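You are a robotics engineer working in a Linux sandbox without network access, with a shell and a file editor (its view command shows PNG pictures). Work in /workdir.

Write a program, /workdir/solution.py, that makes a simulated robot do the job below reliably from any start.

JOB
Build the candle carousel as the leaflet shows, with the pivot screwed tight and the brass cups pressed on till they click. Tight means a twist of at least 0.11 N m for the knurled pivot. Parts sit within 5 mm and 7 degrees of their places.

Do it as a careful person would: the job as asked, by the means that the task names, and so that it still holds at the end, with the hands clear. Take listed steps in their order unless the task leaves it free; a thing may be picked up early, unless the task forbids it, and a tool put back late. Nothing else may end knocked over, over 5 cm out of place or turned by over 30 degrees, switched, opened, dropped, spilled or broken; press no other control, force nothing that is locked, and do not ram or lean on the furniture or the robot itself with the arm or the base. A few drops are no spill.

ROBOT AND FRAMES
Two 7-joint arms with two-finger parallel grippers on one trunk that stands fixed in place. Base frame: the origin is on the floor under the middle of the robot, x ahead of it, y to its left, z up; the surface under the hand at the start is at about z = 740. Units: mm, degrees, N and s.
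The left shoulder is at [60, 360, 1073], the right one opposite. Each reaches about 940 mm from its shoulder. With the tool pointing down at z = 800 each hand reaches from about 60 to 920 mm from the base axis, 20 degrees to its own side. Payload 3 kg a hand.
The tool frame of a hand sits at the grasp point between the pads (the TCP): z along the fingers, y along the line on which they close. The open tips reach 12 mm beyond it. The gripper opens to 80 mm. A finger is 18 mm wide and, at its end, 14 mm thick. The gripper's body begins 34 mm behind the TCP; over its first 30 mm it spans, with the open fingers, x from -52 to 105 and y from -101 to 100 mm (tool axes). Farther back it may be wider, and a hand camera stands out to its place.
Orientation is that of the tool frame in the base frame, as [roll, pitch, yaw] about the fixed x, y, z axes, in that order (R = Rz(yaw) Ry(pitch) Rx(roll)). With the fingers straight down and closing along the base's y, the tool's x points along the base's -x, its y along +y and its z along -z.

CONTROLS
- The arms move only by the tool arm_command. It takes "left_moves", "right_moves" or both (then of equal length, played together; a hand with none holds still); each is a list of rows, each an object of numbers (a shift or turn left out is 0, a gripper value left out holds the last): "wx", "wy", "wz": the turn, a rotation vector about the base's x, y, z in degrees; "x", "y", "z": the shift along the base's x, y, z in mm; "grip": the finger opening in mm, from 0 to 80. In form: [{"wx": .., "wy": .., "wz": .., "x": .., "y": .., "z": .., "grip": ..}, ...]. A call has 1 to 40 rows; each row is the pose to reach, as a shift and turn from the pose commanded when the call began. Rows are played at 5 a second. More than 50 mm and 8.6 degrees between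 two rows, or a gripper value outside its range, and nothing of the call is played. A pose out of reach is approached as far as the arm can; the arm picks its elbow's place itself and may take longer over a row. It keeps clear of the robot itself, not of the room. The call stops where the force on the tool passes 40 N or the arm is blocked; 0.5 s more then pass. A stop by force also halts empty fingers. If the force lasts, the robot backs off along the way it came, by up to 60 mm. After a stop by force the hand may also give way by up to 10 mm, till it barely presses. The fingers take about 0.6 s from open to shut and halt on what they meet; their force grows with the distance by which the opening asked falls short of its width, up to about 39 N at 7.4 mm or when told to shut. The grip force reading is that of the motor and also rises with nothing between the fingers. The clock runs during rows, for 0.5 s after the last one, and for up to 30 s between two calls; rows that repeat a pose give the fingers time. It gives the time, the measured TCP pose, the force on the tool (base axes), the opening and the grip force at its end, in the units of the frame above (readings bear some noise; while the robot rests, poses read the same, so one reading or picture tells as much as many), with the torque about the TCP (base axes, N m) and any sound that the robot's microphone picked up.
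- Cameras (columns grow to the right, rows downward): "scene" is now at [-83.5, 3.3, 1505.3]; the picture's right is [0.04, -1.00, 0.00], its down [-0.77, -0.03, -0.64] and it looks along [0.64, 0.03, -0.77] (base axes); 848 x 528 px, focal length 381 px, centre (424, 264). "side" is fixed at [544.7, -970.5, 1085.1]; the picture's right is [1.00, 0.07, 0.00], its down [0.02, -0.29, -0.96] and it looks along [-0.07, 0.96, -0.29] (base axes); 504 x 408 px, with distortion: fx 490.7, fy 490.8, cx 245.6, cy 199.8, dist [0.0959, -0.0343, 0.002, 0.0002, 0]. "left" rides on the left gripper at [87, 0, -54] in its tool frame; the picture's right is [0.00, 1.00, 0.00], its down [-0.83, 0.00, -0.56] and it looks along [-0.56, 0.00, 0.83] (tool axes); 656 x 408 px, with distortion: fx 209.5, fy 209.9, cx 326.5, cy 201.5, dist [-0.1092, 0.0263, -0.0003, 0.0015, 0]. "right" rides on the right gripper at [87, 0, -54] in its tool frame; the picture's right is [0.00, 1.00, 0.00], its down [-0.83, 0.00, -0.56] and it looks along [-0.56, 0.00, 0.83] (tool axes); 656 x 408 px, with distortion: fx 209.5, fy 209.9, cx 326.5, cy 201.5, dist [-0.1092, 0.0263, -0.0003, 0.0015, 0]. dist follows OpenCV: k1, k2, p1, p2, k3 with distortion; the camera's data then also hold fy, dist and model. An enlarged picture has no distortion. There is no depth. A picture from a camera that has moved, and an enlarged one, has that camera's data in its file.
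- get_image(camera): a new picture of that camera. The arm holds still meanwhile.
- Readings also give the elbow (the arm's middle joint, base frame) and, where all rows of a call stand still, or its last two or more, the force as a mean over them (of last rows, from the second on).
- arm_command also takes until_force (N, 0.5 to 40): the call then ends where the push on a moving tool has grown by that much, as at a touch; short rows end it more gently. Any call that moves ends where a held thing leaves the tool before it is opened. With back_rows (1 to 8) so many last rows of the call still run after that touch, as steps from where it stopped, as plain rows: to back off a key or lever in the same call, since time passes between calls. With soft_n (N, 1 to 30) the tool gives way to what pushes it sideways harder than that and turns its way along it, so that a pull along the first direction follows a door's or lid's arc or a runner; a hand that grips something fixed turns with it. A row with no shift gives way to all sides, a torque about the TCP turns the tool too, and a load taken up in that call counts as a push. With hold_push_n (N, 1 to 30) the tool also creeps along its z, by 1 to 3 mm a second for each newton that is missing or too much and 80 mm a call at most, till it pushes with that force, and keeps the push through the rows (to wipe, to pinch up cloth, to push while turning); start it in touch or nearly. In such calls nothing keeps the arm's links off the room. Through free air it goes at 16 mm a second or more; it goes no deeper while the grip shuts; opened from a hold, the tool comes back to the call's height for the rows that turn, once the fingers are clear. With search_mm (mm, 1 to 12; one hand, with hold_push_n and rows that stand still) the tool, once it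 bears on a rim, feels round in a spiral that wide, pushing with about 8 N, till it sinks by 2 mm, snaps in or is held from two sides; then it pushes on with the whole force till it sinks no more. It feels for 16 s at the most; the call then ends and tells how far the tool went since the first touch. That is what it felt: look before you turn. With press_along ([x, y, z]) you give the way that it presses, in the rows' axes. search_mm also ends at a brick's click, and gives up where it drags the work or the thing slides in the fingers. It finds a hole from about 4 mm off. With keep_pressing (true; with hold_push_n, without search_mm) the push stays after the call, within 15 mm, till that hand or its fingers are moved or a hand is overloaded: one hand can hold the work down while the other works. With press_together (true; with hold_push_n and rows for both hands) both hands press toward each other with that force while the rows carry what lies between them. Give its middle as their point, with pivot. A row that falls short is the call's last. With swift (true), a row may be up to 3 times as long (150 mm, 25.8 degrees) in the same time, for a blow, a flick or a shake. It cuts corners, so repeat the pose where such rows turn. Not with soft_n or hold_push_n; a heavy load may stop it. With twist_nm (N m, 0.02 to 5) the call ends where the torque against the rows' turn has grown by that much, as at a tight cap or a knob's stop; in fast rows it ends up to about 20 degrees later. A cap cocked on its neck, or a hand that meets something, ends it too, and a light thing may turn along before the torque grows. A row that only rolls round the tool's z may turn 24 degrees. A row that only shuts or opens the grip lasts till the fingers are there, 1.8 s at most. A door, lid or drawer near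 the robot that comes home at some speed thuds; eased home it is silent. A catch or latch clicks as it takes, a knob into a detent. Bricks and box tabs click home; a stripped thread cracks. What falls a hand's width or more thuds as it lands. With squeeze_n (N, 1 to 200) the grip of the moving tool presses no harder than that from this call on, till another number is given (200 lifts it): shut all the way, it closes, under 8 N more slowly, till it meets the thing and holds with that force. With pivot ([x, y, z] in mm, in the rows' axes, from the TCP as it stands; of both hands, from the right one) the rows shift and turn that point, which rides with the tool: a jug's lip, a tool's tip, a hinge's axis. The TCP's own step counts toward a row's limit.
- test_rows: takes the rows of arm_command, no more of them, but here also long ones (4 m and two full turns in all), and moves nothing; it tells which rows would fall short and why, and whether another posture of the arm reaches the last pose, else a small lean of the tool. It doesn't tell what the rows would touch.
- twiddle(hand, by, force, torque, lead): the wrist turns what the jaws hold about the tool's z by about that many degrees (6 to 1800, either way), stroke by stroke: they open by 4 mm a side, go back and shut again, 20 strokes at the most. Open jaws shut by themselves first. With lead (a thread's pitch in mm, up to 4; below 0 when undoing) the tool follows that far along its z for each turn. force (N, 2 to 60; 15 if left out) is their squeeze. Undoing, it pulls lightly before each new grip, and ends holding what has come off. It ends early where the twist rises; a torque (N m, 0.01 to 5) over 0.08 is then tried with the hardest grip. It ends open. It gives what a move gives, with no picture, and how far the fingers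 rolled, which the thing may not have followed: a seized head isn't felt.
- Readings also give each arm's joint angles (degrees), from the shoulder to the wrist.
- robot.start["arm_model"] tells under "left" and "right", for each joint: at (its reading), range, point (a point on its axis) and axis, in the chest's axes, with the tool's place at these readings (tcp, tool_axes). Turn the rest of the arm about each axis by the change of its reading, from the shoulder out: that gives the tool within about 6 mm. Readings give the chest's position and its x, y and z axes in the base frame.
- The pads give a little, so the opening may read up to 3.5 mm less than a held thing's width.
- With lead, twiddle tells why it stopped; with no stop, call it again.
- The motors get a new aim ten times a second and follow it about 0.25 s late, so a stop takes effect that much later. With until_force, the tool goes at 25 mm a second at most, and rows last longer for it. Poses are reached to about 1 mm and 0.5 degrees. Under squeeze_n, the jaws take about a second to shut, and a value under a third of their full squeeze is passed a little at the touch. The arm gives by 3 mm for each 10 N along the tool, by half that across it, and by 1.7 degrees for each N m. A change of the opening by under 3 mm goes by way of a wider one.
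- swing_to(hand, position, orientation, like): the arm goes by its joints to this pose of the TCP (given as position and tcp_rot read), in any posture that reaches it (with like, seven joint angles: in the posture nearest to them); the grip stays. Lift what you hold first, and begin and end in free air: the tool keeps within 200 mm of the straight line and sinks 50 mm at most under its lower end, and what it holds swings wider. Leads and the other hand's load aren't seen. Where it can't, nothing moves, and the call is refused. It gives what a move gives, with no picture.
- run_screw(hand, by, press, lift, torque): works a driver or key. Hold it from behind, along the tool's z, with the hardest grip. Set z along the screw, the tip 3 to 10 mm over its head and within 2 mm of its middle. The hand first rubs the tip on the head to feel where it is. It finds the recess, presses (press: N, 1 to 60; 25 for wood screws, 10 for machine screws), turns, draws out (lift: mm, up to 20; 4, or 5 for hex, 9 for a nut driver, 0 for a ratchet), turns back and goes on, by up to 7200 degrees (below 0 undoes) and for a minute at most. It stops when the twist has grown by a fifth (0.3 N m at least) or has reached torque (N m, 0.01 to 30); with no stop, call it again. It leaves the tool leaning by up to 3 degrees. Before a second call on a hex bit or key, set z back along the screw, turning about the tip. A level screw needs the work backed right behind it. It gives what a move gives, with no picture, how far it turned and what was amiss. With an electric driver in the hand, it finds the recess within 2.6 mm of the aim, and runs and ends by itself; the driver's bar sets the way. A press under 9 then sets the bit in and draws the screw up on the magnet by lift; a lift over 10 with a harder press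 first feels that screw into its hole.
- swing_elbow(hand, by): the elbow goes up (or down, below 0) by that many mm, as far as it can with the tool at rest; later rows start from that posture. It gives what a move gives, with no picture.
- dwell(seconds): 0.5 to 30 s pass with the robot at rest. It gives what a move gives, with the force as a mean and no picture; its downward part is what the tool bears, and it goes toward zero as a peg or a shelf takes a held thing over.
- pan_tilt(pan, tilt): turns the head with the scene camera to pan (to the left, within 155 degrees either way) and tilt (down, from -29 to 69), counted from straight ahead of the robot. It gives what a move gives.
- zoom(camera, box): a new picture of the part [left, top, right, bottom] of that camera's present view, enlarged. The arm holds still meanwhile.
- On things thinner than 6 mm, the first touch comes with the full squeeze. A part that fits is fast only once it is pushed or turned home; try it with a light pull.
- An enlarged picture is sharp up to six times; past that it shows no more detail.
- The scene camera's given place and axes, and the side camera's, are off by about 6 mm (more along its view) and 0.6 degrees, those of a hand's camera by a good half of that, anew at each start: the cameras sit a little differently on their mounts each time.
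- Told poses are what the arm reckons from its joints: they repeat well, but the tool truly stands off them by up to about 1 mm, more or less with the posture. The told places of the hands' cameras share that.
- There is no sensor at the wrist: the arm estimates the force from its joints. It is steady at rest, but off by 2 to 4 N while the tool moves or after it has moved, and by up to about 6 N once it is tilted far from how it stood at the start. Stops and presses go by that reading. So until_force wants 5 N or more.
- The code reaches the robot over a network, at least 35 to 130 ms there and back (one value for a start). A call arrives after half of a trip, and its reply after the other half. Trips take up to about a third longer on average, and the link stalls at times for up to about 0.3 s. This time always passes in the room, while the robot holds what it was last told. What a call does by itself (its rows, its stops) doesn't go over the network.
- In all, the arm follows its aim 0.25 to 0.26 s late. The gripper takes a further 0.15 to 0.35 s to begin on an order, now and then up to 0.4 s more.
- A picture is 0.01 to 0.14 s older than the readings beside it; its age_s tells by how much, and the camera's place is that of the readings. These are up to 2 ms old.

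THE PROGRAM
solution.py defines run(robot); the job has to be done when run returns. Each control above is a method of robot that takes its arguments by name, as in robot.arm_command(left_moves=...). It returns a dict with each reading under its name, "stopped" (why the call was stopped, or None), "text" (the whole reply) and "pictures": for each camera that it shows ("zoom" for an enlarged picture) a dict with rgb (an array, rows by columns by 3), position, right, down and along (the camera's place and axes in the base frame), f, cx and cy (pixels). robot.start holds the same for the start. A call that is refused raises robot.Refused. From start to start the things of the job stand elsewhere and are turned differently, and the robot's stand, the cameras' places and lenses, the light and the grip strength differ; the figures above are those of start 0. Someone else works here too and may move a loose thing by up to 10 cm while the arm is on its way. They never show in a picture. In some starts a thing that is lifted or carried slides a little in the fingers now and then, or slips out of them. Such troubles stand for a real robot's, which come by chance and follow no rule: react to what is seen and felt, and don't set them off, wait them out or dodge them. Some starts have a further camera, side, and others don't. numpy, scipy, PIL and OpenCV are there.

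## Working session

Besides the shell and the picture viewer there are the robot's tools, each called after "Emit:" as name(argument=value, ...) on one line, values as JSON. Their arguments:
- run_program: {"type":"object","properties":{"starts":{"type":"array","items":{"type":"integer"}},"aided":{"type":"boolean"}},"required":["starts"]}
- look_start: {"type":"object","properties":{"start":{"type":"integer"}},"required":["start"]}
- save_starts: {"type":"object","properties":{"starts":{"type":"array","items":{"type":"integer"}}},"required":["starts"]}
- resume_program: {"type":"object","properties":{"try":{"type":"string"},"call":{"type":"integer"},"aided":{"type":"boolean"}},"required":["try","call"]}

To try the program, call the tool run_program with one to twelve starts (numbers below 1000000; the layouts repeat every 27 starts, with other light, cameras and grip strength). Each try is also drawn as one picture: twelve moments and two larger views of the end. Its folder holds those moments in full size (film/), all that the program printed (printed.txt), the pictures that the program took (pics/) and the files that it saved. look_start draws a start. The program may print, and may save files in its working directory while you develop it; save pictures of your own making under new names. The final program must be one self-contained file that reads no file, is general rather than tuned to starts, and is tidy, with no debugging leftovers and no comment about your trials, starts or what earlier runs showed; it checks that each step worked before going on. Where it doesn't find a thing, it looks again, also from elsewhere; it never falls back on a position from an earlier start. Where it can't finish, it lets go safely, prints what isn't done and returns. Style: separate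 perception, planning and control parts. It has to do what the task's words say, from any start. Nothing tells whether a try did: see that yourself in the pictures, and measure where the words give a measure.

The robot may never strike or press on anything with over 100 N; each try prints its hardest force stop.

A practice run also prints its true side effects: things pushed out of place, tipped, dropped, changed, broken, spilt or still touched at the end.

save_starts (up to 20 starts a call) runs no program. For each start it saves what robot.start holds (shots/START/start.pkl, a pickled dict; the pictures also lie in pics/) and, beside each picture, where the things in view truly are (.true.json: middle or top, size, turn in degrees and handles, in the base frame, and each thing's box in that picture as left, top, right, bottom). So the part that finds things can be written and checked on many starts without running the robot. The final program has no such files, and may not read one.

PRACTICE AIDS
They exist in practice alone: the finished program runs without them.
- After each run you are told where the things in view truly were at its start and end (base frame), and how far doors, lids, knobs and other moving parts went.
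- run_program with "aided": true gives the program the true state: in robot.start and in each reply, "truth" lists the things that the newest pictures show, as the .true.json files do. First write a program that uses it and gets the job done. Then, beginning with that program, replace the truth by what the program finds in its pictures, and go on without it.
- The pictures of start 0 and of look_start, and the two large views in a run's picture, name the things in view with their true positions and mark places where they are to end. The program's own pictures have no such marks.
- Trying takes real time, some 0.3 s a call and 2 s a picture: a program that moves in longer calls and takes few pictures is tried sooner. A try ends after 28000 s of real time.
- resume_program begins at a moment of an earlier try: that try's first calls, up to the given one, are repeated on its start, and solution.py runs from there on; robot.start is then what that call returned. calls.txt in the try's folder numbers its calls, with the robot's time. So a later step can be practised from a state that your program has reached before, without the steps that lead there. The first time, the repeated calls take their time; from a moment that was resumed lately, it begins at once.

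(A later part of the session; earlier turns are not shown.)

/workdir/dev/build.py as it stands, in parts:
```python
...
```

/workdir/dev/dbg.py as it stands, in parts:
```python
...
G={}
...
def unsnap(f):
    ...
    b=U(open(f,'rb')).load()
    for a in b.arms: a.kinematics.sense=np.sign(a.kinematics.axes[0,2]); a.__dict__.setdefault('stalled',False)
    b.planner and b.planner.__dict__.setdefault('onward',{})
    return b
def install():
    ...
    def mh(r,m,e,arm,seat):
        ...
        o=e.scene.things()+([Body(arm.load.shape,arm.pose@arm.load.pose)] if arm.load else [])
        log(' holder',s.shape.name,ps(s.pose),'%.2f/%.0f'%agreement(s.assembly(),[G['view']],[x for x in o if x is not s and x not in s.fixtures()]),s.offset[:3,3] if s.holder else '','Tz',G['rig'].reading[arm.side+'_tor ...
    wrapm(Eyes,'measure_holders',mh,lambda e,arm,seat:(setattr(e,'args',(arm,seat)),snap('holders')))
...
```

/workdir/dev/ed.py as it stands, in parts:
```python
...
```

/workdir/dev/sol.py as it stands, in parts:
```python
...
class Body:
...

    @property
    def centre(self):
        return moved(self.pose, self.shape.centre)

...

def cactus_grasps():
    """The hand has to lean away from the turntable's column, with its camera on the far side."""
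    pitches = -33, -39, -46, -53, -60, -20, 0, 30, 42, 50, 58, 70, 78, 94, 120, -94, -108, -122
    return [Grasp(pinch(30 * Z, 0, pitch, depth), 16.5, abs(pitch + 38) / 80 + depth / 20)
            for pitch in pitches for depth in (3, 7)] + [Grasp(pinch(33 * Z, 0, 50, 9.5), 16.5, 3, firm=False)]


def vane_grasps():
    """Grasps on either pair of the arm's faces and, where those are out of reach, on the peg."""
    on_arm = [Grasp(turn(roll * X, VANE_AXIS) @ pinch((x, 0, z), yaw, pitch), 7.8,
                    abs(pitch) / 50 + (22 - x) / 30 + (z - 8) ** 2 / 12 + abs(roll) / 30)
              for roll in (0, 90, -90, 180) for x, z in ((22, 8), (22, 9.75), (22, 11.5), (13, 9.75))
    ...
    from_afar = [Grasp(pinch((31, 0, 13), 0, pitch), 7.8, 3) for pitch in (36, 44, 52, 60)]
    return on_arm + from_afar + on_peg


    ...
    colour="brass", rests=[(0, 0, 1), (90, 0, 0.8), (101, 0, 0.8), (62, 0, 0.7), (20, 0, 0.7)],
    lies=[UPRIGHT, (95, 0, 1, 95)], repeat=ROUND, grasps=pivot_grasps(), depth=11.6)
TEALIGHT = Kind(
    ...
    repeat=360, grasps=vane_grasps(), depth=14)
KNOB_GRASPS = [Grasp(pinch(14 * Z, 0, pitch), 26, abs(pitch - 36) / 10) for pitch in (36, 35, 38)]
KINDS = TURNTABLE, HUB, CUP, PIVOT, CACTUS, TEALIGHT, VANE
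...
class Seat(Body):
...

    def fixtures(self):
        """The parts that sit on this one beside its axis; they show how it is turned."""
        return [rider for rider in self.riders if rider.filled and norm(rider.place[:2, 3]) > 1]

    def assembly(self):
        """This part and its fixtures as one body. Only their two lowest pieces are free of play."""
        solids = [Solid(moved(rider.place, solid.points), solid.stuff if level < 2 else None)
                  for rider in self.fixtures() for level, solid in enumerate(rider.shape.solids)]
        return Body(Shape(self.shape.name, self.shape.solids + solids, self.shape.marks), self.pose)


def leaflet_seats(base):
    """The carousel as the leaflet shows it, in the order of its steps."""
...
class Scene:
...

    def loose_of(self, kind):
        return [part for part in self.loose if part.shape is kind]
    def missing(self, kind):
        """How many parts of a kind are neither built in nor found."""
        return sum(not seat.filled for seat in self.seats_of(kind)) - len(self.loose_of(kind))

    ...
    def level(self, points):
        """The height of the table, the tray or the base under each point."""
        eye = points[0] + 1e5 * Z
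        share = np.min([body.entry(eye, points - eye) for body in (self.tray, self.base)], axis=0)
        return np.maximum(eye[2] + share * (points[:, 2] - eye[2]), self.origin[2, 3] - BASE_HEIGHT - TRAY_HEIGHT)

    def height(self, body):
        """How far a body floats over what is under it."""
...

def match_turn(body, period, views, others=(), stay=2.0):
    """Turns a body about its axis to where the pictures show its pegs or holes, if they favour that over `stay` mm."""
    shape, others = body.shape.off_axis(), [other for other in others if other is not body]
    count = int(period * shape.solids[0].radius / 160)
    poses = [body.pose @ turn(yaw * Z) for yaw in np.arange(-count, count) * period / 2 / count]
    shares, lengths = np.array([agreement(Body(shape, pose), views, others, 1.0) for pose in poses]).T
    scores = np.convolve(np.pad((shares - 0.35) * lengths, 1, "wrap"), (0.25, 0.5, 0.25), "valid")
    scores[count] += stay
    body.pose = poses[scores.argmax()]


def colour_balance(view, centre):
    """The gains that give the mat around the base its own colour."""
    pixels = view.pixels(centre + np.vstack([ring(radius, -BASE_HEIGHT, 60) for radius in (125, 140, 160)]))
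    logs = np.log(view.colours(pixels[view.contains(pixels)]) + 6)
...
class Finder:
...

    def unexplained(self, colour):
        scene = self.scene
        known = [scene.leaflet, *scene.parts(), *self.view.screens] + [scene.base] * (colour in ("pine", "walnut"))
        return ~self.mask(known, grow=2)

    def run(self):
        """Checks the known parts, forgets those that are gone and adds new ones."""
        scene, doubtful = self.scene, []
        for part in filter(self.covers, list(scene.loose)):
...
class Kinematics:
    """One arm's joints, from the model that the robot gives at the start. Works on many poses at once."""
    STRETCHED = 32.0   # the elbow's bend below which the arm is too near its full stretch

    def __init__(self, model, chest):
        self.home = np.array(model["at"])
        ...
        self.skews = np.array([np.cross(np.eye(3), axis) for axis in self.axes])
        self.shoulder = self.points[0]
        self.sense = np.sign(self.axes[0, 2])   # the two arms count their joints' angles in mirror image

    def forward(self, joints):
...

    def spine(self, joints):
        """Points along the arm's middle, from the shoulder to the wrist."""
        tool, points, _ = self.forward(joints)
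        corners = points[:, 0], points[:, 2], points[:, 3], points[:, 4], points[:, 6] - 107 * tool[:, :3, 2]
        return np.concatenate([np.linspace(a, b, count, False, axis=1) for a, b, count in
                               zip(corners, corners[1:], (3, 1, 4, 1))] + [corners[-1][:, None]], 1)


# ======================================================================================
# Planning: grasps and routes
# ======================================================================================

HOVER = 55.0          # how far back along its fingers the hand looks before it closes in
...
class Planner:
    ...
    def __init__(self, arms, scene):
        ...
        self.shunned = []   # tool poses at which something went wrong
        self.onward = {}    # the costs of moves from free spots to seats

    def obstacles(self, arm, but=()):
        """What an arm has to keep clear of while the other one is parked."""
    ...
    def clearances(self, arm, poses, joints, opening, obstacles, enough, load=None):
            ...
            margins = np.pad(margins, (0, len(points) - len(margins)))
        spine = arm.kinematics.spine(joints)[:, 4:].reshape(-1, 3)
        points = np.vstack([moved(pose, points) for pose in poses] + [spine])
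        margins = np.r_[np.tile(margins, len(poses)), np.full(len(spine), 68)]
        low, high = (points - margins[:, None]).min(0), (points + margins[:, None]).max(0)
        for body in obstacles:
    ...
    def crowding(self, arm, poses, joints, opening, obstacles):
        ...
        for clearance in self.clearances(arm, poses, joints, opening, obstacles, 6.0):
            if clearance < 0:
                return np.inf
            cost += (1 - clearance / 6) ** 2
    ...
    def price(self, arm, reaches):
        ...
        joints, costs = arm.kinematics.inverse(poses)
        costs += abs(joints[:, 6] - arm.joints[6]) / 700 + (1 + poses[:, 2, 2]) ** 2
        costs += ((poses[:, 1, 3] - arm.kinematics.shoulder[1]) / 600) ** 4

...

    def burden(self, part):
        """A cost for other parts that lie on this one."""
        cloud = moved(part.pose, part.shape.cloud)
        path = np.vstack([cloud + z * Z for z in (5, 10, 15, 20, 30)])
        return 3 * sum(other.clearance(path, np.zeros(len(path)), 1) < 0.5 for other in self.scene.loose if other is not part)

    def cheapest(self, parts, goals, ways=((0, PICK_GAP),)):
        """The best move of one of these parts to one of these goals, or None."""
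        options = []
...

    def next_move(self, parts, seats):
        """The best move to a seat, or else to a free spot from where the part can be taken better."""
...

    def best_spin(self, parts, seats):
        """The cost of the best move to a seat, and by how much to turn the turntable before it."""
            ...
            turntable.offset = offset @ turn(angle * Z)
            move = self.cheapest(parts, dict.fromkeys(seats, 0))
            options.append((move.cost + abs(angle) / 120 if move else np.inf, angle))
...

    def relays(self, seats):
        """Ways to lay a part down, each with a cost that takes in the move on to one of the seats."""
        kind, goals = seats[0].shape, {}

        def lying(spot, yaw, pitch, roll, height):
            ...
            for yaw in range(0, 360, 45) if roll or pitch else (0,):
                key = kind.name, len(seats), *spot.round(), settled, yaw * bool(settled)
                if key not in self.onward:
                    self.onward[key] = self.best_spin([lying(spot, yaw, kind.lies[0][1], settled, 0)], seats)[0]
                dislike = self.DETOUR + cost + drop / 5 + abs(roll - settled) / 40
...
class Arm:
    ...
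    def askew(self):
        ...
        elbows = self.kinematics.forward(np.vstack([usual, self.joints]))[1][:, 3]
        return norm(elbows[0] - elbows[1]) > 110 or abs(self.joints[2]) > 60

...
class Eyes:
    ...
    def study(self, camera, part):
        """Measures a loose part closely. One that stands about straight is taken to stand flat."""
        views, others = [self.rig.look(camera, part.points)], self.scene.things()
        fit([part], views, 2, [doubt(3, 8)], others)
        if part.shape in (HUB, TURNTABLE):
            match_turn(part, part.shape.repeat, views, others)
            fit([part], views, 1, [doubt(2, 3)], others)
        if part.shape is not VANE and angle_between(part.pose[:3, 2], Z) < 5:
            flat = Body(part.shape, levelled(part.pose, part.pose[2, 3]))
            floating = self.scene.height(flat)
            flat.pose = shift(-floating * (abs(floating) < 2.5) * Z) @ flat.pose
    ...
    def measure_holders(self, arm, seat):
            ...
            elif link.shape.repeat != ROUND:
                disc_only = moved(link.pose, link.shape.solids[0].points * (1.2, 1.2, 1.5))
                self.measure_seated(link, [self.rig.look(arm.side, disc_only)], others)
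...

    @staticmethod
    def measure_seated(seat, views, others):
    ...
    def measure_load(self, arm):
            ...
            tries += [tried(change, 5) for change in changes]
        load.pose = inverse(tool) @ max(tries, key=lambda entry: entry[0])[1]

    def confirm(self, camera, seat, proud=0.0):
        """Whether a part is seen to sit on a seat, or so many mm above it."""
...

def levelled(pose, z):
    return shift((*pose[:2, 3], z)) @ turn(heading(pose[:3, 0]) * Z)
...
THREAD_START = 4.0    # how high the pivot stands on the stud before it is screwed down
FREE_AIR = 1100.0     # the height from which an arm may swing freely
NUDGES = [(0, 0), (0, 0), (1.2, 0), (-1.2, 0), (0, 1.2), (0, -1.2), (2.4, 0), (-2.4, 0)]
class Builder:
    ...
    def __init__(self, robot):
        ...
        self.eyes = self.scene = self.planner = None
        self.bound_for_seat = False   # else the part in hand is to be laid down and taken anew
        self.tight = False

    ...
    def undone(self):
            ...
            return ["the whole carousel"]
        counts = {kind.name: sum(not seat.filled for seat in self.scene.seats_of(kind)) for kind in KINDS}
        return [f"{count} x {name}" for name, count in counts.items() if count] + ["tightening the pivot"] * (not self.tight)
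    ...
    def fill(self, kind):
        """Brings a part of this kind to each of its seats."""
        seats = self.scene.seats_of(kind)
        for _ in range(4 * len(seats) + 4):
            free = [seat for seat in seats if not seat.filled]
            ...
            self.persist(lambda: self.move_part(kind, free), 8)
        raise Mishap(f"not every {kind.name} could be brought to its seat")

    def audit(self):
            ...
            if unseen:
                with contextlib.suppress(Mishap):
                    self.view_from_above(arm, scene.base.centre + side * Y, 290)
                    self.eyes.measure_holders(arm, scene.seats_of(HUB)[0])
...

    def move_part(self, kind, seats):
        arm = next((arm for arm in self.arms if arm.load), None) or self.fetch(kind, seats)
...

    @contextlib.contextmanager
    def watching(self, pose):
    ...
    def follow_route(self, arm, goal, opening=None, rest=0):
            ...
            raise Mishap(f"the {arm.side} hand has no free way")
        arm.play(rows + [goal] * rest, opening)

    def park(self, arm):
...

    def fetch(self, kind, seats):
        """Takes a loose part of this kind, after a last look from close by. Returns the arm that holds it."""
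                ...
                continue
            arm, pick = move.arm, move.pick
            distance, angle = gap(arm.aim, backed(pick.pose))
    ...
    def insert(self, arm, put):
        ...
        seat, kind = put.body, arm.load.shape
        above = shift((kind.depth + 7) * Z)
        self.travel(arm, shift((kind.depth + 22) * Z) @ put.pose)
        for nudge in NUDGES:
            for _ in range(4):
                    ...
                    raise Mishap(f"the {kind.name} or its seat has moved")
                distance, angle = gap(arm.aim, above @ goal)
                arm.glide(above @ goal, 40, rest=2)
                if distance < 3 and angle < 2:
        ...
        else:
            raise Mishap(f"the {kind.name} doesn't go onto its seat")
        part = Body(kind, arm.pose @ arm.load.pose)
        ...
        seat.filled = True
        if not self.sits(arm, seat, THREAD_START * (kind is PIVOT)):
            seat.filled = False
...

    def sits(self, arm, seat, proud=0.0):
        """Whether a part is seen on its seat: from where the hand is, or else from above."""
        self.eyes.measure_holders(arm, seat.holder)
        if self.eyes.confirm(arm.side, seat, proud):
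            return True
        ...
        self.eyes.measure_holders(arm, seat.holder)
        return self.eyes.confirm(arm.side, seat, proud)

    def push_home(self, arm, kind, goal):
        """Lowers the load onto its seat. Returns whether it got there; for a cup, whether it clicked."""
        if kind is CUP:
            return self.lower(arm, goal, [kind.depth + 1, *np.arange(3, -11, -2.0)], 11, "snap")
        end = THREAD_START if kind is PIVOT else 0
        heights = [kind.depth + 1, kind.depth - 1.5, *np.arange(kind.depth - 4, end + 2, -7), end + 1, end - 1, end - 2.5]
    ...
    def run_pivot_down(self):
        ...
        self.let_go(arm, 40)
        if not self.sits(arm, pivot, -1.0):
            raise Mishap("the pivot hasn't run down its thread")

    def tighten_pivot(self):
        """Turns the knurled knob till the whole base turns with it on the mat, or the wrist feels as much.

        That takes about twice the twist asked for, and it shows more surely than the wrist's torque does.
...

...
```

```bash
cd /workdir/runs; grep "#63" 009_start0/printed.txt | cut -c130-600; head -19 012_start0/printed.txt | cut -c1-150; head -17 013_start0/printed.txt | cut -c1-100
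```

```text
w12.2 fingers rolled: 281.0 | strokes: 4 | stopped: the twist at the wrist rose to the torque asked for
base [582.12  42.62 767.36] tilt 0.1 yaw -0.9 [0.08, 0.01, 0.13]
#2 235.3 arm {'squeeze_n': 200} [580.   42.1 822.9] F[ 0.8  0.5 -2.3] Tz0.16 w5.5 
0 -0.1 [-0.05, -0.05, 0.16] [0.2, 0.5, -2.1] 38.8 [([581.0, 42.0, 806.0], -114.0, 0)] 
1 0.8 [-0.01, 0.09, 0.2] [1.3, 0.2, -1.5] 39.8 [([581.0, 42.0, 806.0], -114.0, 0)] 
2 1.7 [0.04, -0.22, 0.19] [-1.5, -0.1, -1.1] 39.0 [([581.0, 42.0, 806.0], -115.0, 0)] 
3 3.0 [0.09, -0.28, 0.18] [-1.5, -0.6, -0.2] 38.4 [([581.0, 42.0, 806.0], -115.0, 0)] 
4 3.9 [-0.01, -0.06, 0.16] [-0.3, -0.4, -1.3] 39.0 [([581.0, 42.0, 806.0], -115.0, 0)] base [582.2   42.66 767.42] tilt 0.2 yaw -0.9
6 6.1 [0.12, 0.0, 0.16] [0.7, -1.7, -1.8] 39.0 [([581.0, 42.0, 806.0], -115.0, 0)] 
8 8.0 [-0.09, -0.08, 0.09] [0.3, 0.0, -1.0] 38.7 [([581.0, 42.0, 806.0], -115.0, 0)] 
10 10.0 [-0.2, -0.25, 0.08] [-1.7, 1.5, -2.7] 39.2 [([581.0, 42.0, 806.0], -115.0, 0)] base [582.24  42.65 767.27] tilt 0.3 yaw -0.9
13 12.9 [-0.03, -0.03, 0.07] [-0.2, -0.4, 1.9] 38.7 [([581.0, 42.0, 806.0], -115.0, 0)] 
16 16.1 [-0.07, -0.04, 0.07] [-0.5, -0.6, -1.9] 38.8 [([581.0, 42.0, 806.0], -115.0, 0)] base [582.6   42.43 767.23] tilt 0.3 yaw -0.6
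20 20.0 [-0.12, -0.17, 0.06] [-1.5, 0.6, -0.8] 38.9 [([581.0, 42.0, 806.0], -115.0, 0)] base [582.32  42.58 767.42] tilt 0.3 yaw -0.7
25 24.7 [-0.29, -0.13, 0.09] [0.2, 0.6, -2.9] 39.4 [([582.0, 42.0, 806.0], -115.0, 0)] base [583.16  42.58 767.39] tilt 0.4 yaw -1.1
30 30.0 [-0.21, -0.07, 0.12] [-0.1, -0.4, -1.1] 38.1 [([583.0, 42.0, 806.0], -116.0, 0)] base [584.02  42.37 767.48] tilt 0.4 yaw -1.7
28 27.9 [-0.26, 0.06, 0.04] [-0.3, 2.0, -0.8] 39.7 [([582.0, 42.0, 806.0], -116.0, 0)] 
26 26.2 [-0.24, 0.35, 0.03] [1.9, -0.8, -0.9] 39.4 [([582.0, 42.0, 806.0], -116.0, 0)] 
24 24.3 [-0.11, 0.23, 0.07] [0.3, -1.9, -1.7] 39.5 [([582.0, 42.0, 806.0], -115.0, 0)] 
22 22.3 [-0.29, 0.16, 0.04] [0.2, -0.7, -3.2] 38.9 [([582.0, 42.0, 806.0], -115.0, 0)] base [583.49  42.45 767.28] tilt 0.4 yaw -1.2
[581.8  42.8] -1.3
[0.15, 0.14, 0.22]
#7 244.8 arm {'squeeze_n': 200} [581.3  41.9 782.4] F[ 1.3 -2.7  2.2] Tz0.21 w25.2 
[581.6  42.3] -0.6
0 0.19 -114.0 [581.8  42.2] -0.5
2 0.33 -116.0 [581.8  42.8] -0.4
4 0.29 -118.0 [581.9  42.6] -0.8
6 0.36 -119.0 [582.   42.4] -0.6
8 0.35 -120.0 [582.   42.3] -0.5
11 0.3 -123.0 [581.9  42.3] -0.5
14 0.4 -123.0 [581.8  42.5] -0.8
17 0.24 -124.0 [581.8  42.3] -1.1
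20 0.13 -124.0 [581.9  42.1] -0.9
25 0.17 -124.0 [582.  42.] -0.9
30 0.33 -128.0 [582.1  41.9] -0.7
35 0.44 -131.0 [582.9  41.1] -3.0
40 0.59 -135.0 [583.   41.9] -6.9
```

```bash
cd /workdir/dev; cat > e1.py <<'E'
from ed import sub
sub('d',('def match_turn','def colour_balance'),'''def match_turn(body, period, views, others=(), stay=2.0):
    """Turns a body about its axis to where the pictures show its pegs or holes.

    A turn by 10 degrees has to bring `stay` mm more of their edges to match, a wider one more still.
    """
    shape, others = body.shape.off_axis(), [other for other in others if other is not body]
    count = int(period * shape.solids[0].radius / 160)
    yaws = np.arange(-count, count) * period / 2 / count
    shares, lengths = np.array([agreement(Body(shape, body.pose @ turn(yaw * Z)), views, others, 1.0) for yaw in yaws]).T
    scores = np.convolve(np.pad(np.maximum(shares - 0.35, 0) * lengths, 1, "wrap"), (0.25, 0.5, 0.25), "valid")
    body.pose = body.pose @ turn(yaws[np.argmax(scores - stay * np.sqrt(abs(yaws) / 10))] * Z)


''',('    def fixtures','def leaflet_seats'),'''    def fixtures(self):
        """The parts that sit on this one and turn with it."""
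        return [rider for rider in self.riders if rider.filled and rider.shape not in (TURNTABLE, HUB)]

    def assembly(self):
        """This part and its fixtures as one body. Only their two lowest pieces are free of play."""
        solids = [Solid(moved(rider.offset, solid.points), solid.stuff if level < 2 else None)
                  for rider in self.fixtures() for level, solid in enumerate(rider.shape.solids)]
        return Body(Shape(self.shape.name, self.shape.solids + solids, self.shape.marks), self.pose)


''')
sub('e',('    def spine',''),'''    def spine(self, joints):
        """Points along the arm's middle, from the shoulder to the wrist."""
        tool, points, _ = self.forward(joints)
        corners = points[:, 0], points[:, 2], points[:, 3], points[:, 4], points[:, 6] - 107 * tool[:, :3, 2]
        return np.concatenate([np.linspace(a, b, count, False, axis=1) for a, b, count in
                               zip(corners, corners[1:], (3, 1, 4, 1))] + [corners[-1][:, None]], 1)

    def forearm(self, joints):
        """The middles of balls of radius GIRTH that hold the arm from the elbow on. It bulges to one side."""
        spine, sideways = self.spine(joints), self.forward(joints)[2][:, 5:6] * np.sign(self.axes[5] @ self.left)
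        return np.concatenate([spine[:, 4:], spine[:, 6:9] + 62 * sideways], 1).reshape(-1, 3)
''','''    STRETCHED = 32.0   # the elbow's bend below which the arm is too near its full stretch
''','''    STRETCHED = 32.0   # the elbow's bend below which the arm is too near its full stretch
    GIRTH = 68.0
''','''        self.shoulder = self.points[0]
''','''        self.shoulder = self.points[0]
        self.left = np.cross(Z, self.tool[:3, 3] - self.shoulder)
''')
sub('f',('        spine = arm.kinematics.spine(joints)[:, 4:]','        low, high = (points'),'''        forearm = arm.kinematics.forearm(joints)
        points = np.vstack([moved(pose, points) for pose in poses] + [forearm])
        margins = np.r_[np.tile(margins, len(poses)), np.full(len(forearm), Kinematics.GIRTH)]
''','+ (1 + poses[:, 2, 2]) ** 2\n','+ (1 + poses[:, 2, 2]) ** 2 * (3 + 2 * poses[:, 2, 2])\n')
sub('g','> 110 or abs','> 75 or abs')
sub('i','''        arm.play(rows + [goal] * rest, opening)
''','''        # The arm sets its elbow for a whole call at once, and far out if the hand is to lean steeply in it.
        for _, leg in itertools.groupby(rows + [goal] * rest, key=lambda pose: pose[2, 2] > -0.6):
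            arm.play(list(leg), opening)
        if rest:
            arm.settle()
''')
E
python e1.py; ls /workdir/runs/022_start15/snap | grep step | sort -n | head -5 | tr '\n' ' '
cat > /workdir/solution.py <<'E'
import sys; sys.path.insert(0,'/workdir/dev')
from dbg import *
import dbg
def run(robot):
    G.update(n=0,trace=[],z0=0,resume='/workdir/runs/022_start15/snap/116_step.pkl'); install(); b=Builder(robot)
    pivot,base=b.scene.seats_of(PIVOT)[0],b.scene.base
    for moves in (((8,8),(8,8),(5,5),(5,5),(5,5),(8,8),(8,8),(12,6)),((16,8),(24,8),(16,2))):
        arm,angle=b.take_hold(pivot,KNOB_GRASPS,-60); arm.grip(0,squeeze_n=200); b.eyes.measure_holders(arm,base); r=b.rig.reading
        print(tp(arm.pose),ps(base.pose),truth('pivot'),r[arm.side+'_gripper_force'],arm.twist)
        c=base.pose[:3,3]
        for a,s in moves:
            arm.circle(c,-a,s); b.eyes.measure_holders(arm,base); print(a,s,ps(base.pose),truth('pivot')[0][1],r[arm.side+'_gripper_force'],arm.opening,arm.twist)
        b.let_go(arm,37)
E
```

```text
50_step.pkl 76_step.pkl 116_step.pkl 280_step.pkl 306_step.pkl 
```

Emit:
resume_program(try="022_start15", call=116, aided=true)

```text
start 15: the program crashed; ended at 206 s after 0 calls; force stops 0; side effects: none; picture: runs/025_start15/film.png
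truly, at the start (base frame, mm): carousel turntable middle [833.0, 90.0, 823.0], turned -90.0 degrees; wooden cactus figure middle [569.0, -420.0, 766.0], turned -177.0 degrees; wooden cactus figure middle [949.0, -468.0, 766.0], turned -98.0 degrees; wooden cactus figure middle [592.0, -385.0, 775.0], turned 103.0 degrees; round pink tealight middle [831.0, -495.0, 757.0], turned -113.0 degrees; round pink tealight middle [732.0, -614.0, 748.0], turned -77.0 degrees; round pink tealight middle [767.0, -426.0, 757.0], turned -88.0 degrees; round pink tealight middle [826.0, -292.0, 757.0], turned -155.0 degrees; vane hub middle [580.0, -115.0, 755.0], turned -32.0 degrees; pink vane middle [618.0, 242.0, 771.0], turned 90.0 degrees; pink vane middle [670.0, 242.0, 771.0], turned 90.0 degrees; pink vane middle [664.0, 344.0, 746.0], turned 4.0 degrees; pink vane middle [774.0, 242.0, 771.0], turned 90.0 degrees; pink vane middle [826.0, 242.0, 771.0], turned 90.0 degrees; pink vane middle [929.0, 317.0, 750.0], turned 172.0 degrees; knurled pivot middle [604.0, 120.0, 788.0], turned 170.0 degrees
truly, at the end (base frame, mm): carousel turntable middle [833.0, 90.0, 823.0], turned -90.0 degrees; wooden cactus figure middle [569.0, -420.0, 766.0], turned -177.0 degrees; wooden cactus figure middle [949.0, -468.0, 766.0], turned -98.0 degrees; wooden cactus figure middle [592.0, -385.0, 775.0], turned 103.0 degrees; round pink tealight middle [831.0, -495.0, 757.0], turned -113.0 degrees; round pink tealight middle [732.0, -614.0, 748.0], turned -77.0 degrees; round pink tealight middle [767.0, -426.0, 757.0], turned -88.0 degrees; round pink tealight middle [826.0, -292.0, 757.0], turned -155.0 degrees; vane hub middle [580.0, -115.0, 755.0], turned -32.0 degrees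; pink vane middle [618.0, 242.0, 771.0], turned 90.0 degrees; pink vane middle [670.0, 243.0, 771.0], turned 90.0 degrees; pink vane middle [664.0, 344.0, 746.0], turned 4.0 degrees; pink vane middle [774.0, 243.0, 771.0], turned 90.0 degrees; pink vane middle [826.0, 243.0, 771.0], turned 90.0 degrees; pink vane middle [929.0, 317.0, 750.0], turned 172.0 degrees; knurled pivot middle [779.0, -111.0, 806.0], turned 161.0 degrees
Traceback (most recent call last):
  File "solution.py", line 8, in run
    arm,angle=b.take_hold(pivot,KNOB_GRASPS,-60); arm.grip(0,squeeze_n=200); b.eyes.measure_holders(arm,base); r=b.rig.reading
              ~~~~~~~~~~~^^^^^^^^^^^^^^^^^^^^^^^
  File "/workdir/dev/sol.py", line 2094, in take_hold
    plan = self.planner.turning(seat, grasps, share * angle)
  File "/workdir/dev/sol.py", line 1372, in turning
    cost += self.crowding(arm, [*(arc @ start), backed(start)], angles, grasps[0].width + PUT_GAP, obstacles[arm])
            ~~~~~~~~~~~~~^^^^^^^^^^^^^^^^^^^^^^^^^^^^^^^^^^^^^^^^^^^^^^^^^^^^^^^^^^^^^^^^^^^^^^^^^^^^^^^^^^^^^^^^^
  File "/workdir/dev/sol.py", line 1218, in crowding
    for clearance in self.clearances(arm, poses, joints, opening, obstacles, 6.0):
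                     ~~~~~~~~~~~~~~~^^^^^^^^^^^^^^^^^^^^^^^^^^^^^^^^^^^^^^^^^^^^^
  File "/workdir/dev/sol.py", line 1207, in clearances
    forearm = arm.kinematics.forearm(joints)
  File "/workdir/dev/sol.py", line 1103, in forearm
    spine, sideways = self.spine(joints), self.forward(joints)[2][:, 5:6] * np.sign(self.axes[5] @ self.left)
                                                                                                   ^^^^^^^^^
AttributeError: 'Kinematics' object has no attribute 'left'
```

```bash
cd /workdir/dev; python - <<'E'
s=open('dbg.py').read()
s=s.replace("a.__dict__.setdefault('stalled',False)","a.__dict__.setdefault('stalled',False); k=a.kinematics; k.left=np.cross(Z,k.tool[:3,3]-k.shoulder)")
open('dbg.py','w').write(s)
E
grep -n "k.left" dbg.py | cut -c1-80; cat /workdir/solution.py | head -6; python - <<'E'
import sys; sys.path.insert(0,'/workdir/dev')
from off import *
b=at('022_start15','116_step'); p=b.planner.turning(b.scene.seats_of(PIVOT)[0],KNOB_GRASPS,-60); print(p[0].side,tp(p[1]))
for a in b.arms: print(a.kinematics.forearm(a.kinematics.inverse([a.rest])[0]).round().tolist())
E
```

```text
47:    for a in b.arms: a.kinematics.sense=np.sign(a.kinematics.axes[0,2]); a.__
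import sys; sys.path.insert(0,'/workdir/dev')
from dbg import *
import dbg
def run(robot):
    G.update(n=0,trace=[],z0=0,resume='/workdir/runs/022_start15/snap/116_step.pkl'); install(); b=Builder(robot)
    pivot,base=b.scene.seats_of(PIVOT)[0],b.scene.base
right [ 775. -112.  784.] lean38 yaw-165
[[-91.0, 360.0, 1363.0], [4.0, 360.0, 1384.0], [100.0, 360.0, 1406.0], [196.0, 360.0, 1428.0], [292.0, 360.0, 1450.0], [380.0, 360.0, 1450.0], [100.0, 422.0, 1406.0], [196.0, 422.0, 1428.0], [292.0, 422.0, 1450.0]]
[[-91.0, -360.0, 1363.0], [5.0, -360.0, 1384.0], [101.0, -360.0, 1406.0], [196.0, -360.0, 1428.0], [292.0, -360.0, 1450.0], [380.0, -360.0, 1450.0], [101.0, -298.0, 1406.0], [196.0, -298.0, 1428.0], [292.0, -298.0, 1450.0]]
```

Emit:
resume_program(try="022_start15", call=116, aided=true)

```text
start 15: the program ran to its end; ended at 242 s after 38 calls; force stops 0; side effects: none; picture: runs/026_start15/film.png
truly, at the start (base frame, mm): carousel turntable middle [833.0, 90.0, 823.0], turned -90.0 degrees; wooden cactus figure middle [569.0, -420.0, 766.0], turned -177.0 degrees; wooden cactus figure middle [949.0, -468.0, 766.0], turned -98.0 degrees; wooden cactus figure middle [592.0, -385.0, 775.0], turned 103.0 degrees; round pink tealight middle [831.0, -495.0, 757.0], turned -113.0 degrees; round pink tealight middle [732.0, -614.0, 748.0], turned -77.0 degrees; round pink tealight middle [767.0, -426.0, 757.0], turned -88.0 degrees; round pink tealight middle [826.0, -292.0, 757.0], turned -155.0 degrees; vane hub middle [580.0, -115.0, 755.0], turned -32.0 degrees; pink vane middle [618.0, 242.0, 771.0], turned 90.0 degrees; pink vane middle [670.0, 242.0, 771.0], turned 90.0 degrees; pink vane middle [664.0, 344.0, 746.0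], turned 4.0 degrees; pink vane middle [774.0, 242.0, 771.0], turned 90.0 degrees; pink vane middle [826.0, 242.0, 771.0], turned 90.0 degrees; pink vane middle [929.0, 317.0, 750.0], turned 172.0 degrees; knurled pivot middle [604.0, 120.0, 788.0], turned 170.0 degrees
truly, at the end (base frame, mm): carousel turntable middle [833.0, 90.0, 823.0], turned -90.0 degrees; wooden cactus figure middle [569.0, -420.0, 766.0], turned -177.0 degrees; wooden cactus figure middle [949.0, -468.0, 766.0], turned -98.0 degrees; wooden cactus figure middle [592.0, -385.0, 775.0], turned 103.0 degrees; round pink tealight middle [831.0, -495.0, 757.0], turned -113.0 degrees; round pink tealight middle [732.0, -614.0, 748.0], turned -77.0 degrees; round pink tealight middle [767.0, -426.0, 757.0], turned -88.0 degrees; round pink tealight middle [826.0, -292.0, 757.0], turned -155.0 degrees; vane hub middle [580.0, -115.0, 755.0], turned -32.0 degrees; pink vane middle [618.0, 242.0, 771.0], turned 90.0 degrees; pink vane middle [670.0, 243.0, 771.0], turned 90.0 degrees; pink vane middle [664.0, 344.0, 746.0], turned 4.0 degrees; pink vane middle [774.0, 243.0, 771.0], turned 90.0 degrees; pink vane middle [826.0, 243.0, 771.0], turned 90.0 degrees; pink vane middle [929.0, 317.0, 750.0], turned 172.0 degrees; knurled pivot middle [780.0, -112.0, 806.0], turned 121.0 degrees
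[ 777. -112.  784.] lean38 yaw-165 [ 779.  -111.3  767.4] t0.0 y-0.7 [([779.0, -111.0, 806.0], 161.0, 0)] 22.3 -0.13
8 8 [ 778.8 -110.8  767.4] t0.0 y-0.5 161.0 22.2 24.0 -0.19
8 8 [ 778.9 -110.9  767.5] t0.0 y-0.6 156.0 22.0 23.8 -0.14
5 5 [ 778.9 -110.7  767.4] t0.1 y-0.6 152.0 21.9 23.8 0.02
5 5 [ 778.9 -111.1  767.2] t0.1 y-0.5 147.0 22.2 23.8 -0.12
5 5 [ 779.  -111.2  767.2] t0.1 y-0.6 142.0 22.1 23.8 0.05
8 8 [ 779.4 -111.6  767.3] t0.1 y-4.2 135.0 22.2 23.8 0.31
8 8 [ 779.3 -111.3  767.4] t0.1 y-5.9 134.0 21.9 24.6 0.07
12 6 [ 780.2 -112.1  767.4] t0.1 y-8.5 131.0 22.2 25.4 -0.14
[ 778. -113.  784.] lean38 yaw-180 [ 779.9 -112.6  767.3] t0.1 y-8.5 [([780.0, -113.0, 806.0], 131.0, 0)] 22.1 -0.29
16 8 [ 780.  -112.3  767.3] t0.1 y-8.6 131.0 22.3 25.1 -0.12
24 8 [ 779.8 -112.4  767.2] t0.1 y-17.6 122.0 21.5 24.0 0.03
16 2 [ 780.  -112.2  767.3] t0.1 y-18.1 121.0 22.2 25.4 0.08
```

```bash
cd /workdir/runs; cat 020_start0/log.txt 022_*/log.txt | grep " lower" | grep '\*' | sed -E 's/.* lower //' | awk '{print $(NF-4),$(NF-3),$(NF-2),"n=" NF-2}' | tr '\n' ';'; echo; for k in pivot tealight turntable cactus hub vane; do echo $k; cat 020_start0/log.txt 022_*/log.txt | grep -E " lower| confirm" | grep -B1 "confirm $k" | grep " lower" | awk '{print $(NF-3),$(NF-2),$(NF-1)}' | head -13 | tr '\n' ';'; echo; done
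```

```text
6.4/1 4.2/4 0.4/1* True 6.4/1 4.2/4 n=2;3.1/-0 1.5/2 0.2/2* n=4;2.6/-2 1.6/-1 0.1/2* n=4;2.8/0 1.2/0 -0.2/1* n=4;3.7/5 3.2/8 -0.5/5* n=5;5.0/3 4.3/7 0.7/1* n=4;3.6/6 3.3/10 -0.2/12* n=6;2.5/2 0.9/2 -0.2/4* n=4;3.7/9 2.8/10 -1.0/9* n=6;4.4/2 4.1/5 -0.1/3* n=4;4.1/5 3.7/8 0.1/5* n=5;5.7/-2 1.9/-2 0.8/-1 n=3;3.3/3 1.3/-0 -0.2/1* n=4;2.3/2 1.0/4 -0.1/5* n=4;1.6/-0 0.8/2 -0.3/6* n=5;2.9/-0 0.9/0 -0.2/2* n=4;6.8/-1 3.4/-1 1.0/-1 n=3;3.1/-0 1.4/0 0.1/3* n=4;3.0/-1 1.1/0 -0.2/2* n=4;
pivot
4.5/2 4.5/7 4.5/2;4.0/2 4.0/8 4.0/3;4.4/3 4.4/5 4.4/2;4.5/4 4.5/7 4.5/2;4.4/3 4.4/5 4.4/1;
tealight
0.2/3 0.2/5 0.2/2;0.7/5 0.6/10 0.6/3;0.3/3 0.3/6 0.3/0;0.4/3 0.3/6 0.4/0;1.7/0 0.9/4 0.9/1;0.1/2 -0.0/5 0.1/1;0.3/2 0.2/5 0.3/1;1.4/-0 0.9/4 1.0/1;1.7/1 1.2/4 1.2/1;-0.5/1 -0.8/4 -0.7/1;0.4/2 0.4/4 0.4/1;0.5/2 0.5/3 0.5/0;0.8/3 0.7/5 0.8/0;
turntable
-0.5/-2 -0.5/2 -0.5/-2;-0.9/3 -0.9/6 -0.9/5;-0.5/2 -0.5/4 -0.5/1;-0.5/1 -0.6/5 -0.5/1;
cactus
-0.5/4 -0.6/7 -0.4/3;-0.0/2 -0.2/5 -0.1/1;-0.2/2 -0.6/4 -0.6/2;-0.4/0 -0.8/2 -0.7/0;-0.2/2 -0.5/5 -0.4/3;-0.4/1 -0.7/3 -0.6/2;-0.1/2 -0.2/5 -0.1/2;-0.3/0 -0.5/3 -0.4/0;-0.2/1 -0.3/4 -0.2/1;-0.3/2 -0.4/5 -0.4/2;1.1/1 -1.1/0 -2.4/1;
hub
-0.1/0 -0.1/3 0.0/-1;0.3/4 0.3/6 0.3/2;
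vane
0.0/-1 -0.1/2 0.1/-2;0.4/-0 0.1/3 0.3/1;0.3/-0 0.2/3 0.5/-2;0.8/3 0.6/7 0.9/-3;1.6/-1 1.4/2 1.5/-0;0.2/1 0.2/4 0.4/-2;0.5/5 0.3/8 0.6/2;0.6/5 0.5/7 0.8/2;1.2/2 1.0/5 1.2/2;0.7/5 0.5/7 0.9/2;-0.2/4 -0.3/5 -0.2/2;-0.3/3 -0.5/6 -0.4/3;
```

```bash
cd /workdir/dev; cat > e1.py <<'E'
from ed import sub
sub('b',('def cactus_grasps','def vane_grasps'),'''def cactus_grasps():
    """The hand has to lean away from the turntable's column, with its camera on the far side.

    Where the camera would look along the figure, it can't tell well enough how that lies in the hand.
    """
    pitches = -33, -39, -46, -53, -60, -20, 0, 30, 42, 50, 58, 70, 78, 94, 120, -94, -108, -122
    return [Grasp(pinch(30 * Z, 0, pitch, depth), 16.5, abs(pitch + 38) / 80 + depth / 20, firm=pitch < 40)
            for pitch in pitches for depth in (3, 7)] + [Grasp(pinch(33 * Z, 0, 50, 9.5), 16.5, 3, firm=False)]


''','"""Grasps on either pair of the arm\'s faces and, where those are out of reach, on the peg."""','"""Grasps on either pair of the arm\'s faces and, where those are out of reach, on the blade or the peg."""',
'''    return on_arm + from_afar + on_peg
''','''    on_blade = [Grasp(turn(28 * X, VANE_AXIS) @ pinch((x, 0, 4.25), 0, pitch, 8), 0.615 * x - 5, 6, firm=False)
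                for x in (46, 56) for pitch in (0, 12, 24, 36, 48)]
    return on_arm + from_afar + on_blade + on_peg
''')
sub('d','''    def loose_of(self''','''    def free_seats(self, kind):
        return [seat for seat in self.seats_of(kind) if not seat.filled]

    def loose_of(self''','return sum(not seat.filled for seat in self.seats_of(kind)) - len','return len(self.free_seats(kind)) - len',
'''        """The height of the table, the tray or the base under each point."""
        eye = points[0] + 1e5 * Z
        share = np.min([body.entry(eye, points - eye) for body in (self.tray, self.base)], axis=0)
''','''        """The height of the table, the tray, the base or the turntable's disc under each point."""
        eye = points[0] + 1e5 * Z
        floors = [self.tray, self.base] + [Body(DISC, seat.pose) for seat in self.seats_of(TURNTABLE) if seat.filled]
        share = np.min([body.entry(eye, points - eye) for body in floors], axis=0)
''','''    def height(self, body):''','''    def seat_strays(self):
        """Counts parts as built in that are found on a free seat, unless they have to be fastened."""
        for part in [part for part in self.loose if part.shape not in (CUP, PIVOT)]:
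            for seat in self.free_seats(part.shape):
                if seat.matches(part):
                    seat.filled = True
                    self.loose.remove(part)

    def height(self, body):''','''    def fixtures(self):''','''    def matches(self, part):
        return norm(part.centre - self.centre) < 3.5 and angle_between(part.pose[:3, 2], self.pose[:3, 2]) < 6

    def fixtures(self):''',
('    def unexplained','    def run(self)'),'''    def unexplained(self, colour):
        """Where the picture shows no known thing that could be taken for this colour."""
        scene = self.scene
        alike = [part for part in scene.parts() if part.shape.colour == colour or colour not in ("green", "pink")]
        alike += [scene.base] * (colour in ("pine", "walnut"))
        return ~self.mask([scene.leaflet, *self.view.screens, *alike], grow=2)

''')
sub('b','KNOB_GRASPS =','DISC = Shape("disc", TURNTABLE.solids[:1])\nKNOB_GRASPS =')
sub('h',('        fit([part], views, 2, [doubt(3, 8)], others)','        if part.shape is not VANE and'),'''        fit([part], views, 2, [doubt(3, 8)], others)
        if part.shape in (HUB, TURNTABLE):
            match_turn(part, part.shape.repeat, views, others)
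            fit([part], views, 1, [doubt(2, 3)], others)
        ray = unit(part.centre - views[0].eye)
        part.pose = shift(ray / max(-ray[2], 0.6) * np.clip(self.scene.height(part), -3, 0)) @ part.pose
''',"One that stands about straight is taken to stand flat.","It can't lie below the ground; one that is about upright stands flat.",
'''        load.pose = inverse(tool) @ max(tries, key=lambda entry: entry[0])[1]
''','''        score, pose = max(tries, key=lambda entry: entry[0])
        if score > 0.45:
            load.pose = inverse(tool) @ pose
''',('    def confirm','def levelled'),'''    def confirm(self, camera, seat):
        """Whether a part is seen to sit on a seat."""
        part, others = Body(seat.shape, seat.pose), [other for other in self.scene.things() if other is not seat]
        views = [self.rig.look(camera, part.points)]
        fit([part], views, 3, [doubt(1, 3)], others)
        return agreement(part, views, others)[0] > 0.45 and seat.matches(part)


''','disc_only = moved(link.pose, link.shape.solids[0].points * (1.2, 1.2, 1.5))','disc_only = moved(link.pose, link.shape.solids[0].points * (1.25, 1.25, 1.5))')
sub('f','''        self.onward = {}    # the costs of moves from free spots to seats
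''','''        self.onward = {}    # the costs of moves from free spots to seats
        self.daring = 0.0   # by how much the hand may come nearer to things than its margins allow
''','''            if clearance < 0:
                return np.inf''','''            if clearance < -self.daring:
                return np.inf''',
('    def burden','    def cheapest'),'''    def burden(self, part):
        """A cost for other parts that lie on this one, and a bonus if it lies in the way on the carousel."""
        cloud = moved(part.pose, part.shape.cloud)
        path = np.vstack([cloud + z * Z for z in (5, 10, 15, 20, 30)])
        covering = [other.clearance(path, np.zeros(len(path)), 1) < 0.5 for other in self.scene.loose if other is not part]
        return 3 * sum(covering) - 2 * (norm((part.centre - self.scene.base.centre)[:2]) < BASE.radius)

''',('    def next_move','    def best_spin'),'''    def next_move(self, parts, due):
        """The best move to a seat, if their kind is due; else to a spot from where the part can be taken better."""
        kind = parts[0].shape
        goals = dict.fromkeys(self.scene.free_seats(kind) if kind is due else (), 0)
        direct = goals and self.cheapest(parts, goals)
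        if direct and direct.cost < self.EASY:
            return direct
        ways = [(0, 4.5)] + [(skew, PICK_GAP + 0.45 * abs(skew)) for skew in (0, 10, -10, 25, -25, 38, -38, 48, -48)]
        return self.cheapest(parts, {**goals, **self.relays(kind)}, ways)

    def clearing_move(self, parts):
        """A move that takes a neighbour of another kind away from parts that can't be got at, or None."""
        ranges = {other: min(norm(other.centre - part.centre) - other.shape.radius for part in parts)
                  for other in self.scene.loose if other.shape is not parts[0].shape}
        moves = (self.next_move([other], None) for other in sorted(ranges, key=ranges.get) if ranges[other] < 90)
        return next(filter(None, moves), None)

    def unloading(self, arm, on_seat):
        """Where an arm can put its load as it holds it: on a seat if that is wanted, else on a free spot; or None."""
        kind, holds = arm.load.shape, [Grasp(inverse(arm.load.pose), arm.load_width)]
        goals = dict.fromkeys(self.scene.free_seats(kind), 0) if on_seat else self.relays(kind)
        put = self.puts(arm, goals, holds)[0].best
        if put.body:
            return put
        return self.unloading(arm, False) if on_seat else None

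''','def best_spin(self, parts, seats):','def best_spin(self, parts):','self.cheapest(parts, dict.fromkeys(seats, 0))','self.cheapest(parts, dict.fromkeys(self.scene.free_seats(parts[0].shape), 0))',
'''    def relays(self, seats):
        """Ways to lay a part down, each with a cost that takes in the move on to one of the seats."""
        kind, goals = seats[0].shape, {}
''','''    def relays(self, kind):
        """Ways to lay a part down, each with a cost that takes in the move on to a free seat."""
        goals = {}
''','kind.name, len(seats), *spot','kind.name, len(self.scene.free_seats(kind)), *spot','settled, 0)], seats)[0]','settled, 0)])[0]')
sub('i','sum(not seat.filled for seat in self.scene.seats_of(kind)) for kind','len(self.scene.free_seats(kind)) for kind',
('        seats = self.scene.seats_of(kind)\n        for _ in range(4 * len','        raise Mishap(f"not every'),'''        for _ in range(4 * len(self.scene.seats_of(kind)) + 6):
            if not self.scene.free_seats(kind):
                return
            self.persist(lambda: self.move_part(kind), 8)
''',('    def move_part','    @contextlib'),'''    def move_part(self, kind):
        """Makes one move toward seating a part of this kind."""
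        arm = next((arm for arm in self.arms if arm.load), None) or self.fetch(kind)
        if not arm:
            return
        self.check_load(arm)
        self.eyes.measure_load(arm)
        put = self.planner.unloading(arm, self.bound_for_seat)
        if not put:
            self.planner.daring = min(self.planner.daring + 1, 3)
            raise Mishap(f"there is no place for the {arm.load.shape.name} as it is held")
        with self.watching(put.pose):
            (self.insert if isinstance(put.body, Seat) else self.lay_down)(arm, put)
        self.planner.daring = 0

''',('    def fetch','            arm, pick = move.arm'),'''    def fetch(self, kind):
        """Takes a loose part of this kind, or one that is in the way, after a last look from close by.

        Returns the arm that holds it, or None if the missing parts turn out to be on their seats.
        """
        scene, planner, studied = self.scene, self.planner, None
        if not scene.loose_of(kind):
            self.search([kind])
        for _ in range(8):
            scene.seat_strays()
            studied = studied if studied in scene.loose else None
            parts = [studied] if studied else scene.loose_of(kind)
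            if not scene.free_seats(kind):
                return None
            if not parts:
                raise Mishap(f"no {kind.name} is to be seen")
            if kind is CACTUS and not studied:
                self.offer_hole(parts)
            move = planner.next_move(parts, kind) or planner.daring > 1 and planner.clearing_move(parts)
            if not move:
                planner.daring = min(planner.daring + 1, 3)
                self.look_closer(parts)
                break
''',
'''        above = shift((kind.depth + 7) * Z)
''','''        above = shift((kind.depth + 7) * Z)
        seat.offset = seat.place @ shift(THREAD_START * (kind is PIVOT) * Z)
''','''                distance, angle = gap(arm.aim, above @ goal)
''','''                arm.settle()
                distance, angle = gap(arm.aim, above @ goal)
''','''            raise Mishap(f"the {kind.name} doesn't go onto its seat")''','''            self.bound_for_seat = False
            raise Mishap(f"the {kind.name} doesn't go onto its seat")''',
'if not self.sits(arm, seat, THREAD_START * (kind is PIVOT)):','if kind is not CUP and not self.sits(arm, seat):',
'def sits(self, arm, seat, proud=0.0):','def sits(self, arm, seat):','''        if self.eyes.confirm(arm.side, seat, proud):''','''        if self.eyes.confirm(arm.side, seat):''','return self.eyes.confirm(arm.side, seat, proud)','return self.eyes.confirm(arm.side, seat)',
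('        end = THREAD_START if kind','    @staticmethod'),'''        self.lower(arm, goal, [kind.depth + 1, kind.depth - 1.5, *np.arange(kind.depth - 4, 2, -7), 1, -1, -2.5, -4], 1.8)
        return abs(arm.pose[2, 3] - goal[2, 3]) < 2.3

''',"Returns whether it got there; for a cup, whether it clicked.","Returns whether it was felt to stop there; for a cup, whether it clicked.",
'''        if not self.sits(arm, pivot, -1.0):
''','''        pivot.offset = pivot.place
        if not self.sits(arm, pivot):
''',
('    def tighten_pivot','        while left:'),'''    def tighten_pivot(self):
        """Twists the knurled knob in jerks till the base is dragged round on its mat or the knurl forces the pads apart.

        Either takes well over the twist asked for, and shows more surely than the wrist's torque does.
        """
        pivot, base = self.scene.seats_of(PIVOT)[0], self.scene.base
        for _ in range(8):
            arm, angle = self.take_hold(pivot, KNOB_GRASPS, -10 * JERK)
            try:
                arm.grip(0, squeeze_n=200)
                self.eyes.measure_holders(arm, base)
                narrowest = arm.opening
                for _ in range(int(-angle / JERK)):
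                    before = base.pose
                    arm.circle(moved(arm.aim, PAD_MIDDLE * Z), -JERK, JERK)
                    self.eyes.measure_holders(arm, base)
                    narrowest = min(narrowest, arm.opening)
                    if heading((inverse(before) @ base.pose)[:3, 0]) < -1.5 or arm.opening > narrowest + 1.3:
                        self.tight = True
                        print("the pivot is tight")
                        return
            finally:
                self.let_go(arm, KNOB_GRASPS[0].width + PICK_GAP)
        raise Mishap("the pivot doesn't get tight")

    def offer_hole(self, parts):
        """Turns the turntable on by a hole if that brings a free one within better reach."""
        turntable = self.scene.seats_of(TURNTABLE)[0]
        left = self.planner.best_spin(parts)[1]
''',('                if arm.holding:\n','            with contextlib.suppress(Mishap):\n                self.persist(lambda: self.park'),'''                put = arm.holding and self.planner.unloading(arm, on_seat=False)
                if put:
                    self.lay_down(arm, put)
''','FREE_AIR =','JERK = 7.0            # how far the knob is twisted at a time\nFREE_AIR =')
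sub('b','grasps=pivot_grasps(), depth=11.6)','grasps=pivot_grasps(), depth=7.6)')
s=open('dbg.py').read()
s=s.replace("'Tz',G['rig'].reading[arm.side+'_torque'][2])","'Tz',G['rig'].reading[arm.side+'_torque'][2],arm.opening)").replace("b.planner.__dict__.setdefault('onward',{})","(b.planner.__dict__.setdefault('onward',{}),b.planner.__dict__.setdefault('daring',0))")
open('dbg.py','w').write(s)
sub('g',('    @property\n    def twist','    @property\n    def joints'),'')
E
python e1.py; cat pl.py; python -m pyflakes sol.py 2>&1 | head
```

```text
from off import *
from multiprocessing import Pool
def one(st):
    b=unsnap(f'snap/{st}_scene.pkl'); sc,pl=b.scene,b.planner; [setattr(p,'pose',shift((-5,0,0))@p.pose) for p in sc.loose if p.centre[0]>950]; o=[]; t0=time.time()
    for kind in (PIVOT,CUP,TEALIGHT,TURNTABLE,CACTUS,HUB,VANE):
        for _ in range(12):
            free=[s for s in sc.seats_of(kind) if not s.filled]; parts=sc.loose_of(kind)
            if not free or not parts: break
            spin=''
            if kind is CACTUS:
                tt=sc.seats_of(TURNTABLE)[0]; a=pl.best_spin(parts,free)[1]; tt.offset=tt.offset@turn(a*Z); spin=f'@{a}' if a else ''
            r=pl.next_move(parts,free)
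            if not r: o.append(f'\n   NONE {kind.name} '+' '.join(f'{p.centre.round()}{rpy(p.pose).round()}' for p in parts)+'\n'); break
            seat=isinstance(r.put.body,Seat); sc.loose.remove(r.pick.body)
            if r.cost>3.5 or not seat or len(o) and 'aside' in o[-1]: o.append(f"o{r.pick.opening-r.grasp.width-11:.0f}:"*int(r.pick.opening>r.grasp.width+12)+f"{kind.name[:2]}{r.arm.side[0].upper()}{r.cost:.0f}{spin}"+('' if seat else f'(aside {r.pick.body.centre.round()}{rpy(r.pick.body.pose).round()})'))
            if seat: r.put.body.filled=True
            else:
                q=Body(kind,r.put.body.pose); o[-1]+=f'>{q.centre.round()}{rpy(q.pose).round()}'
                if kind is VANE: q.pose=shift(q.centre)@turn(rpy(q.pose)[2]*Z)@turn(9*Y)@turn(-31*X)@shift(-kind.centre)
                q.pose=shift(-sc.height(q)*Z)@q.pose; sc.loose.append(q)
        for s in sc.seats_of(kind): s.filled=True
    return st,round(time.time()-t0),*o
if __name__=='__main__':
    for o in Pool(2).imap(one,[int(a) for a in sys.argv[1:]] or sorted(int(f[5:].split('_')[0]) for f in glob.glob('snap/*_scene.pkl'))): print(*o)
python3.13: No module named pyflakes
```

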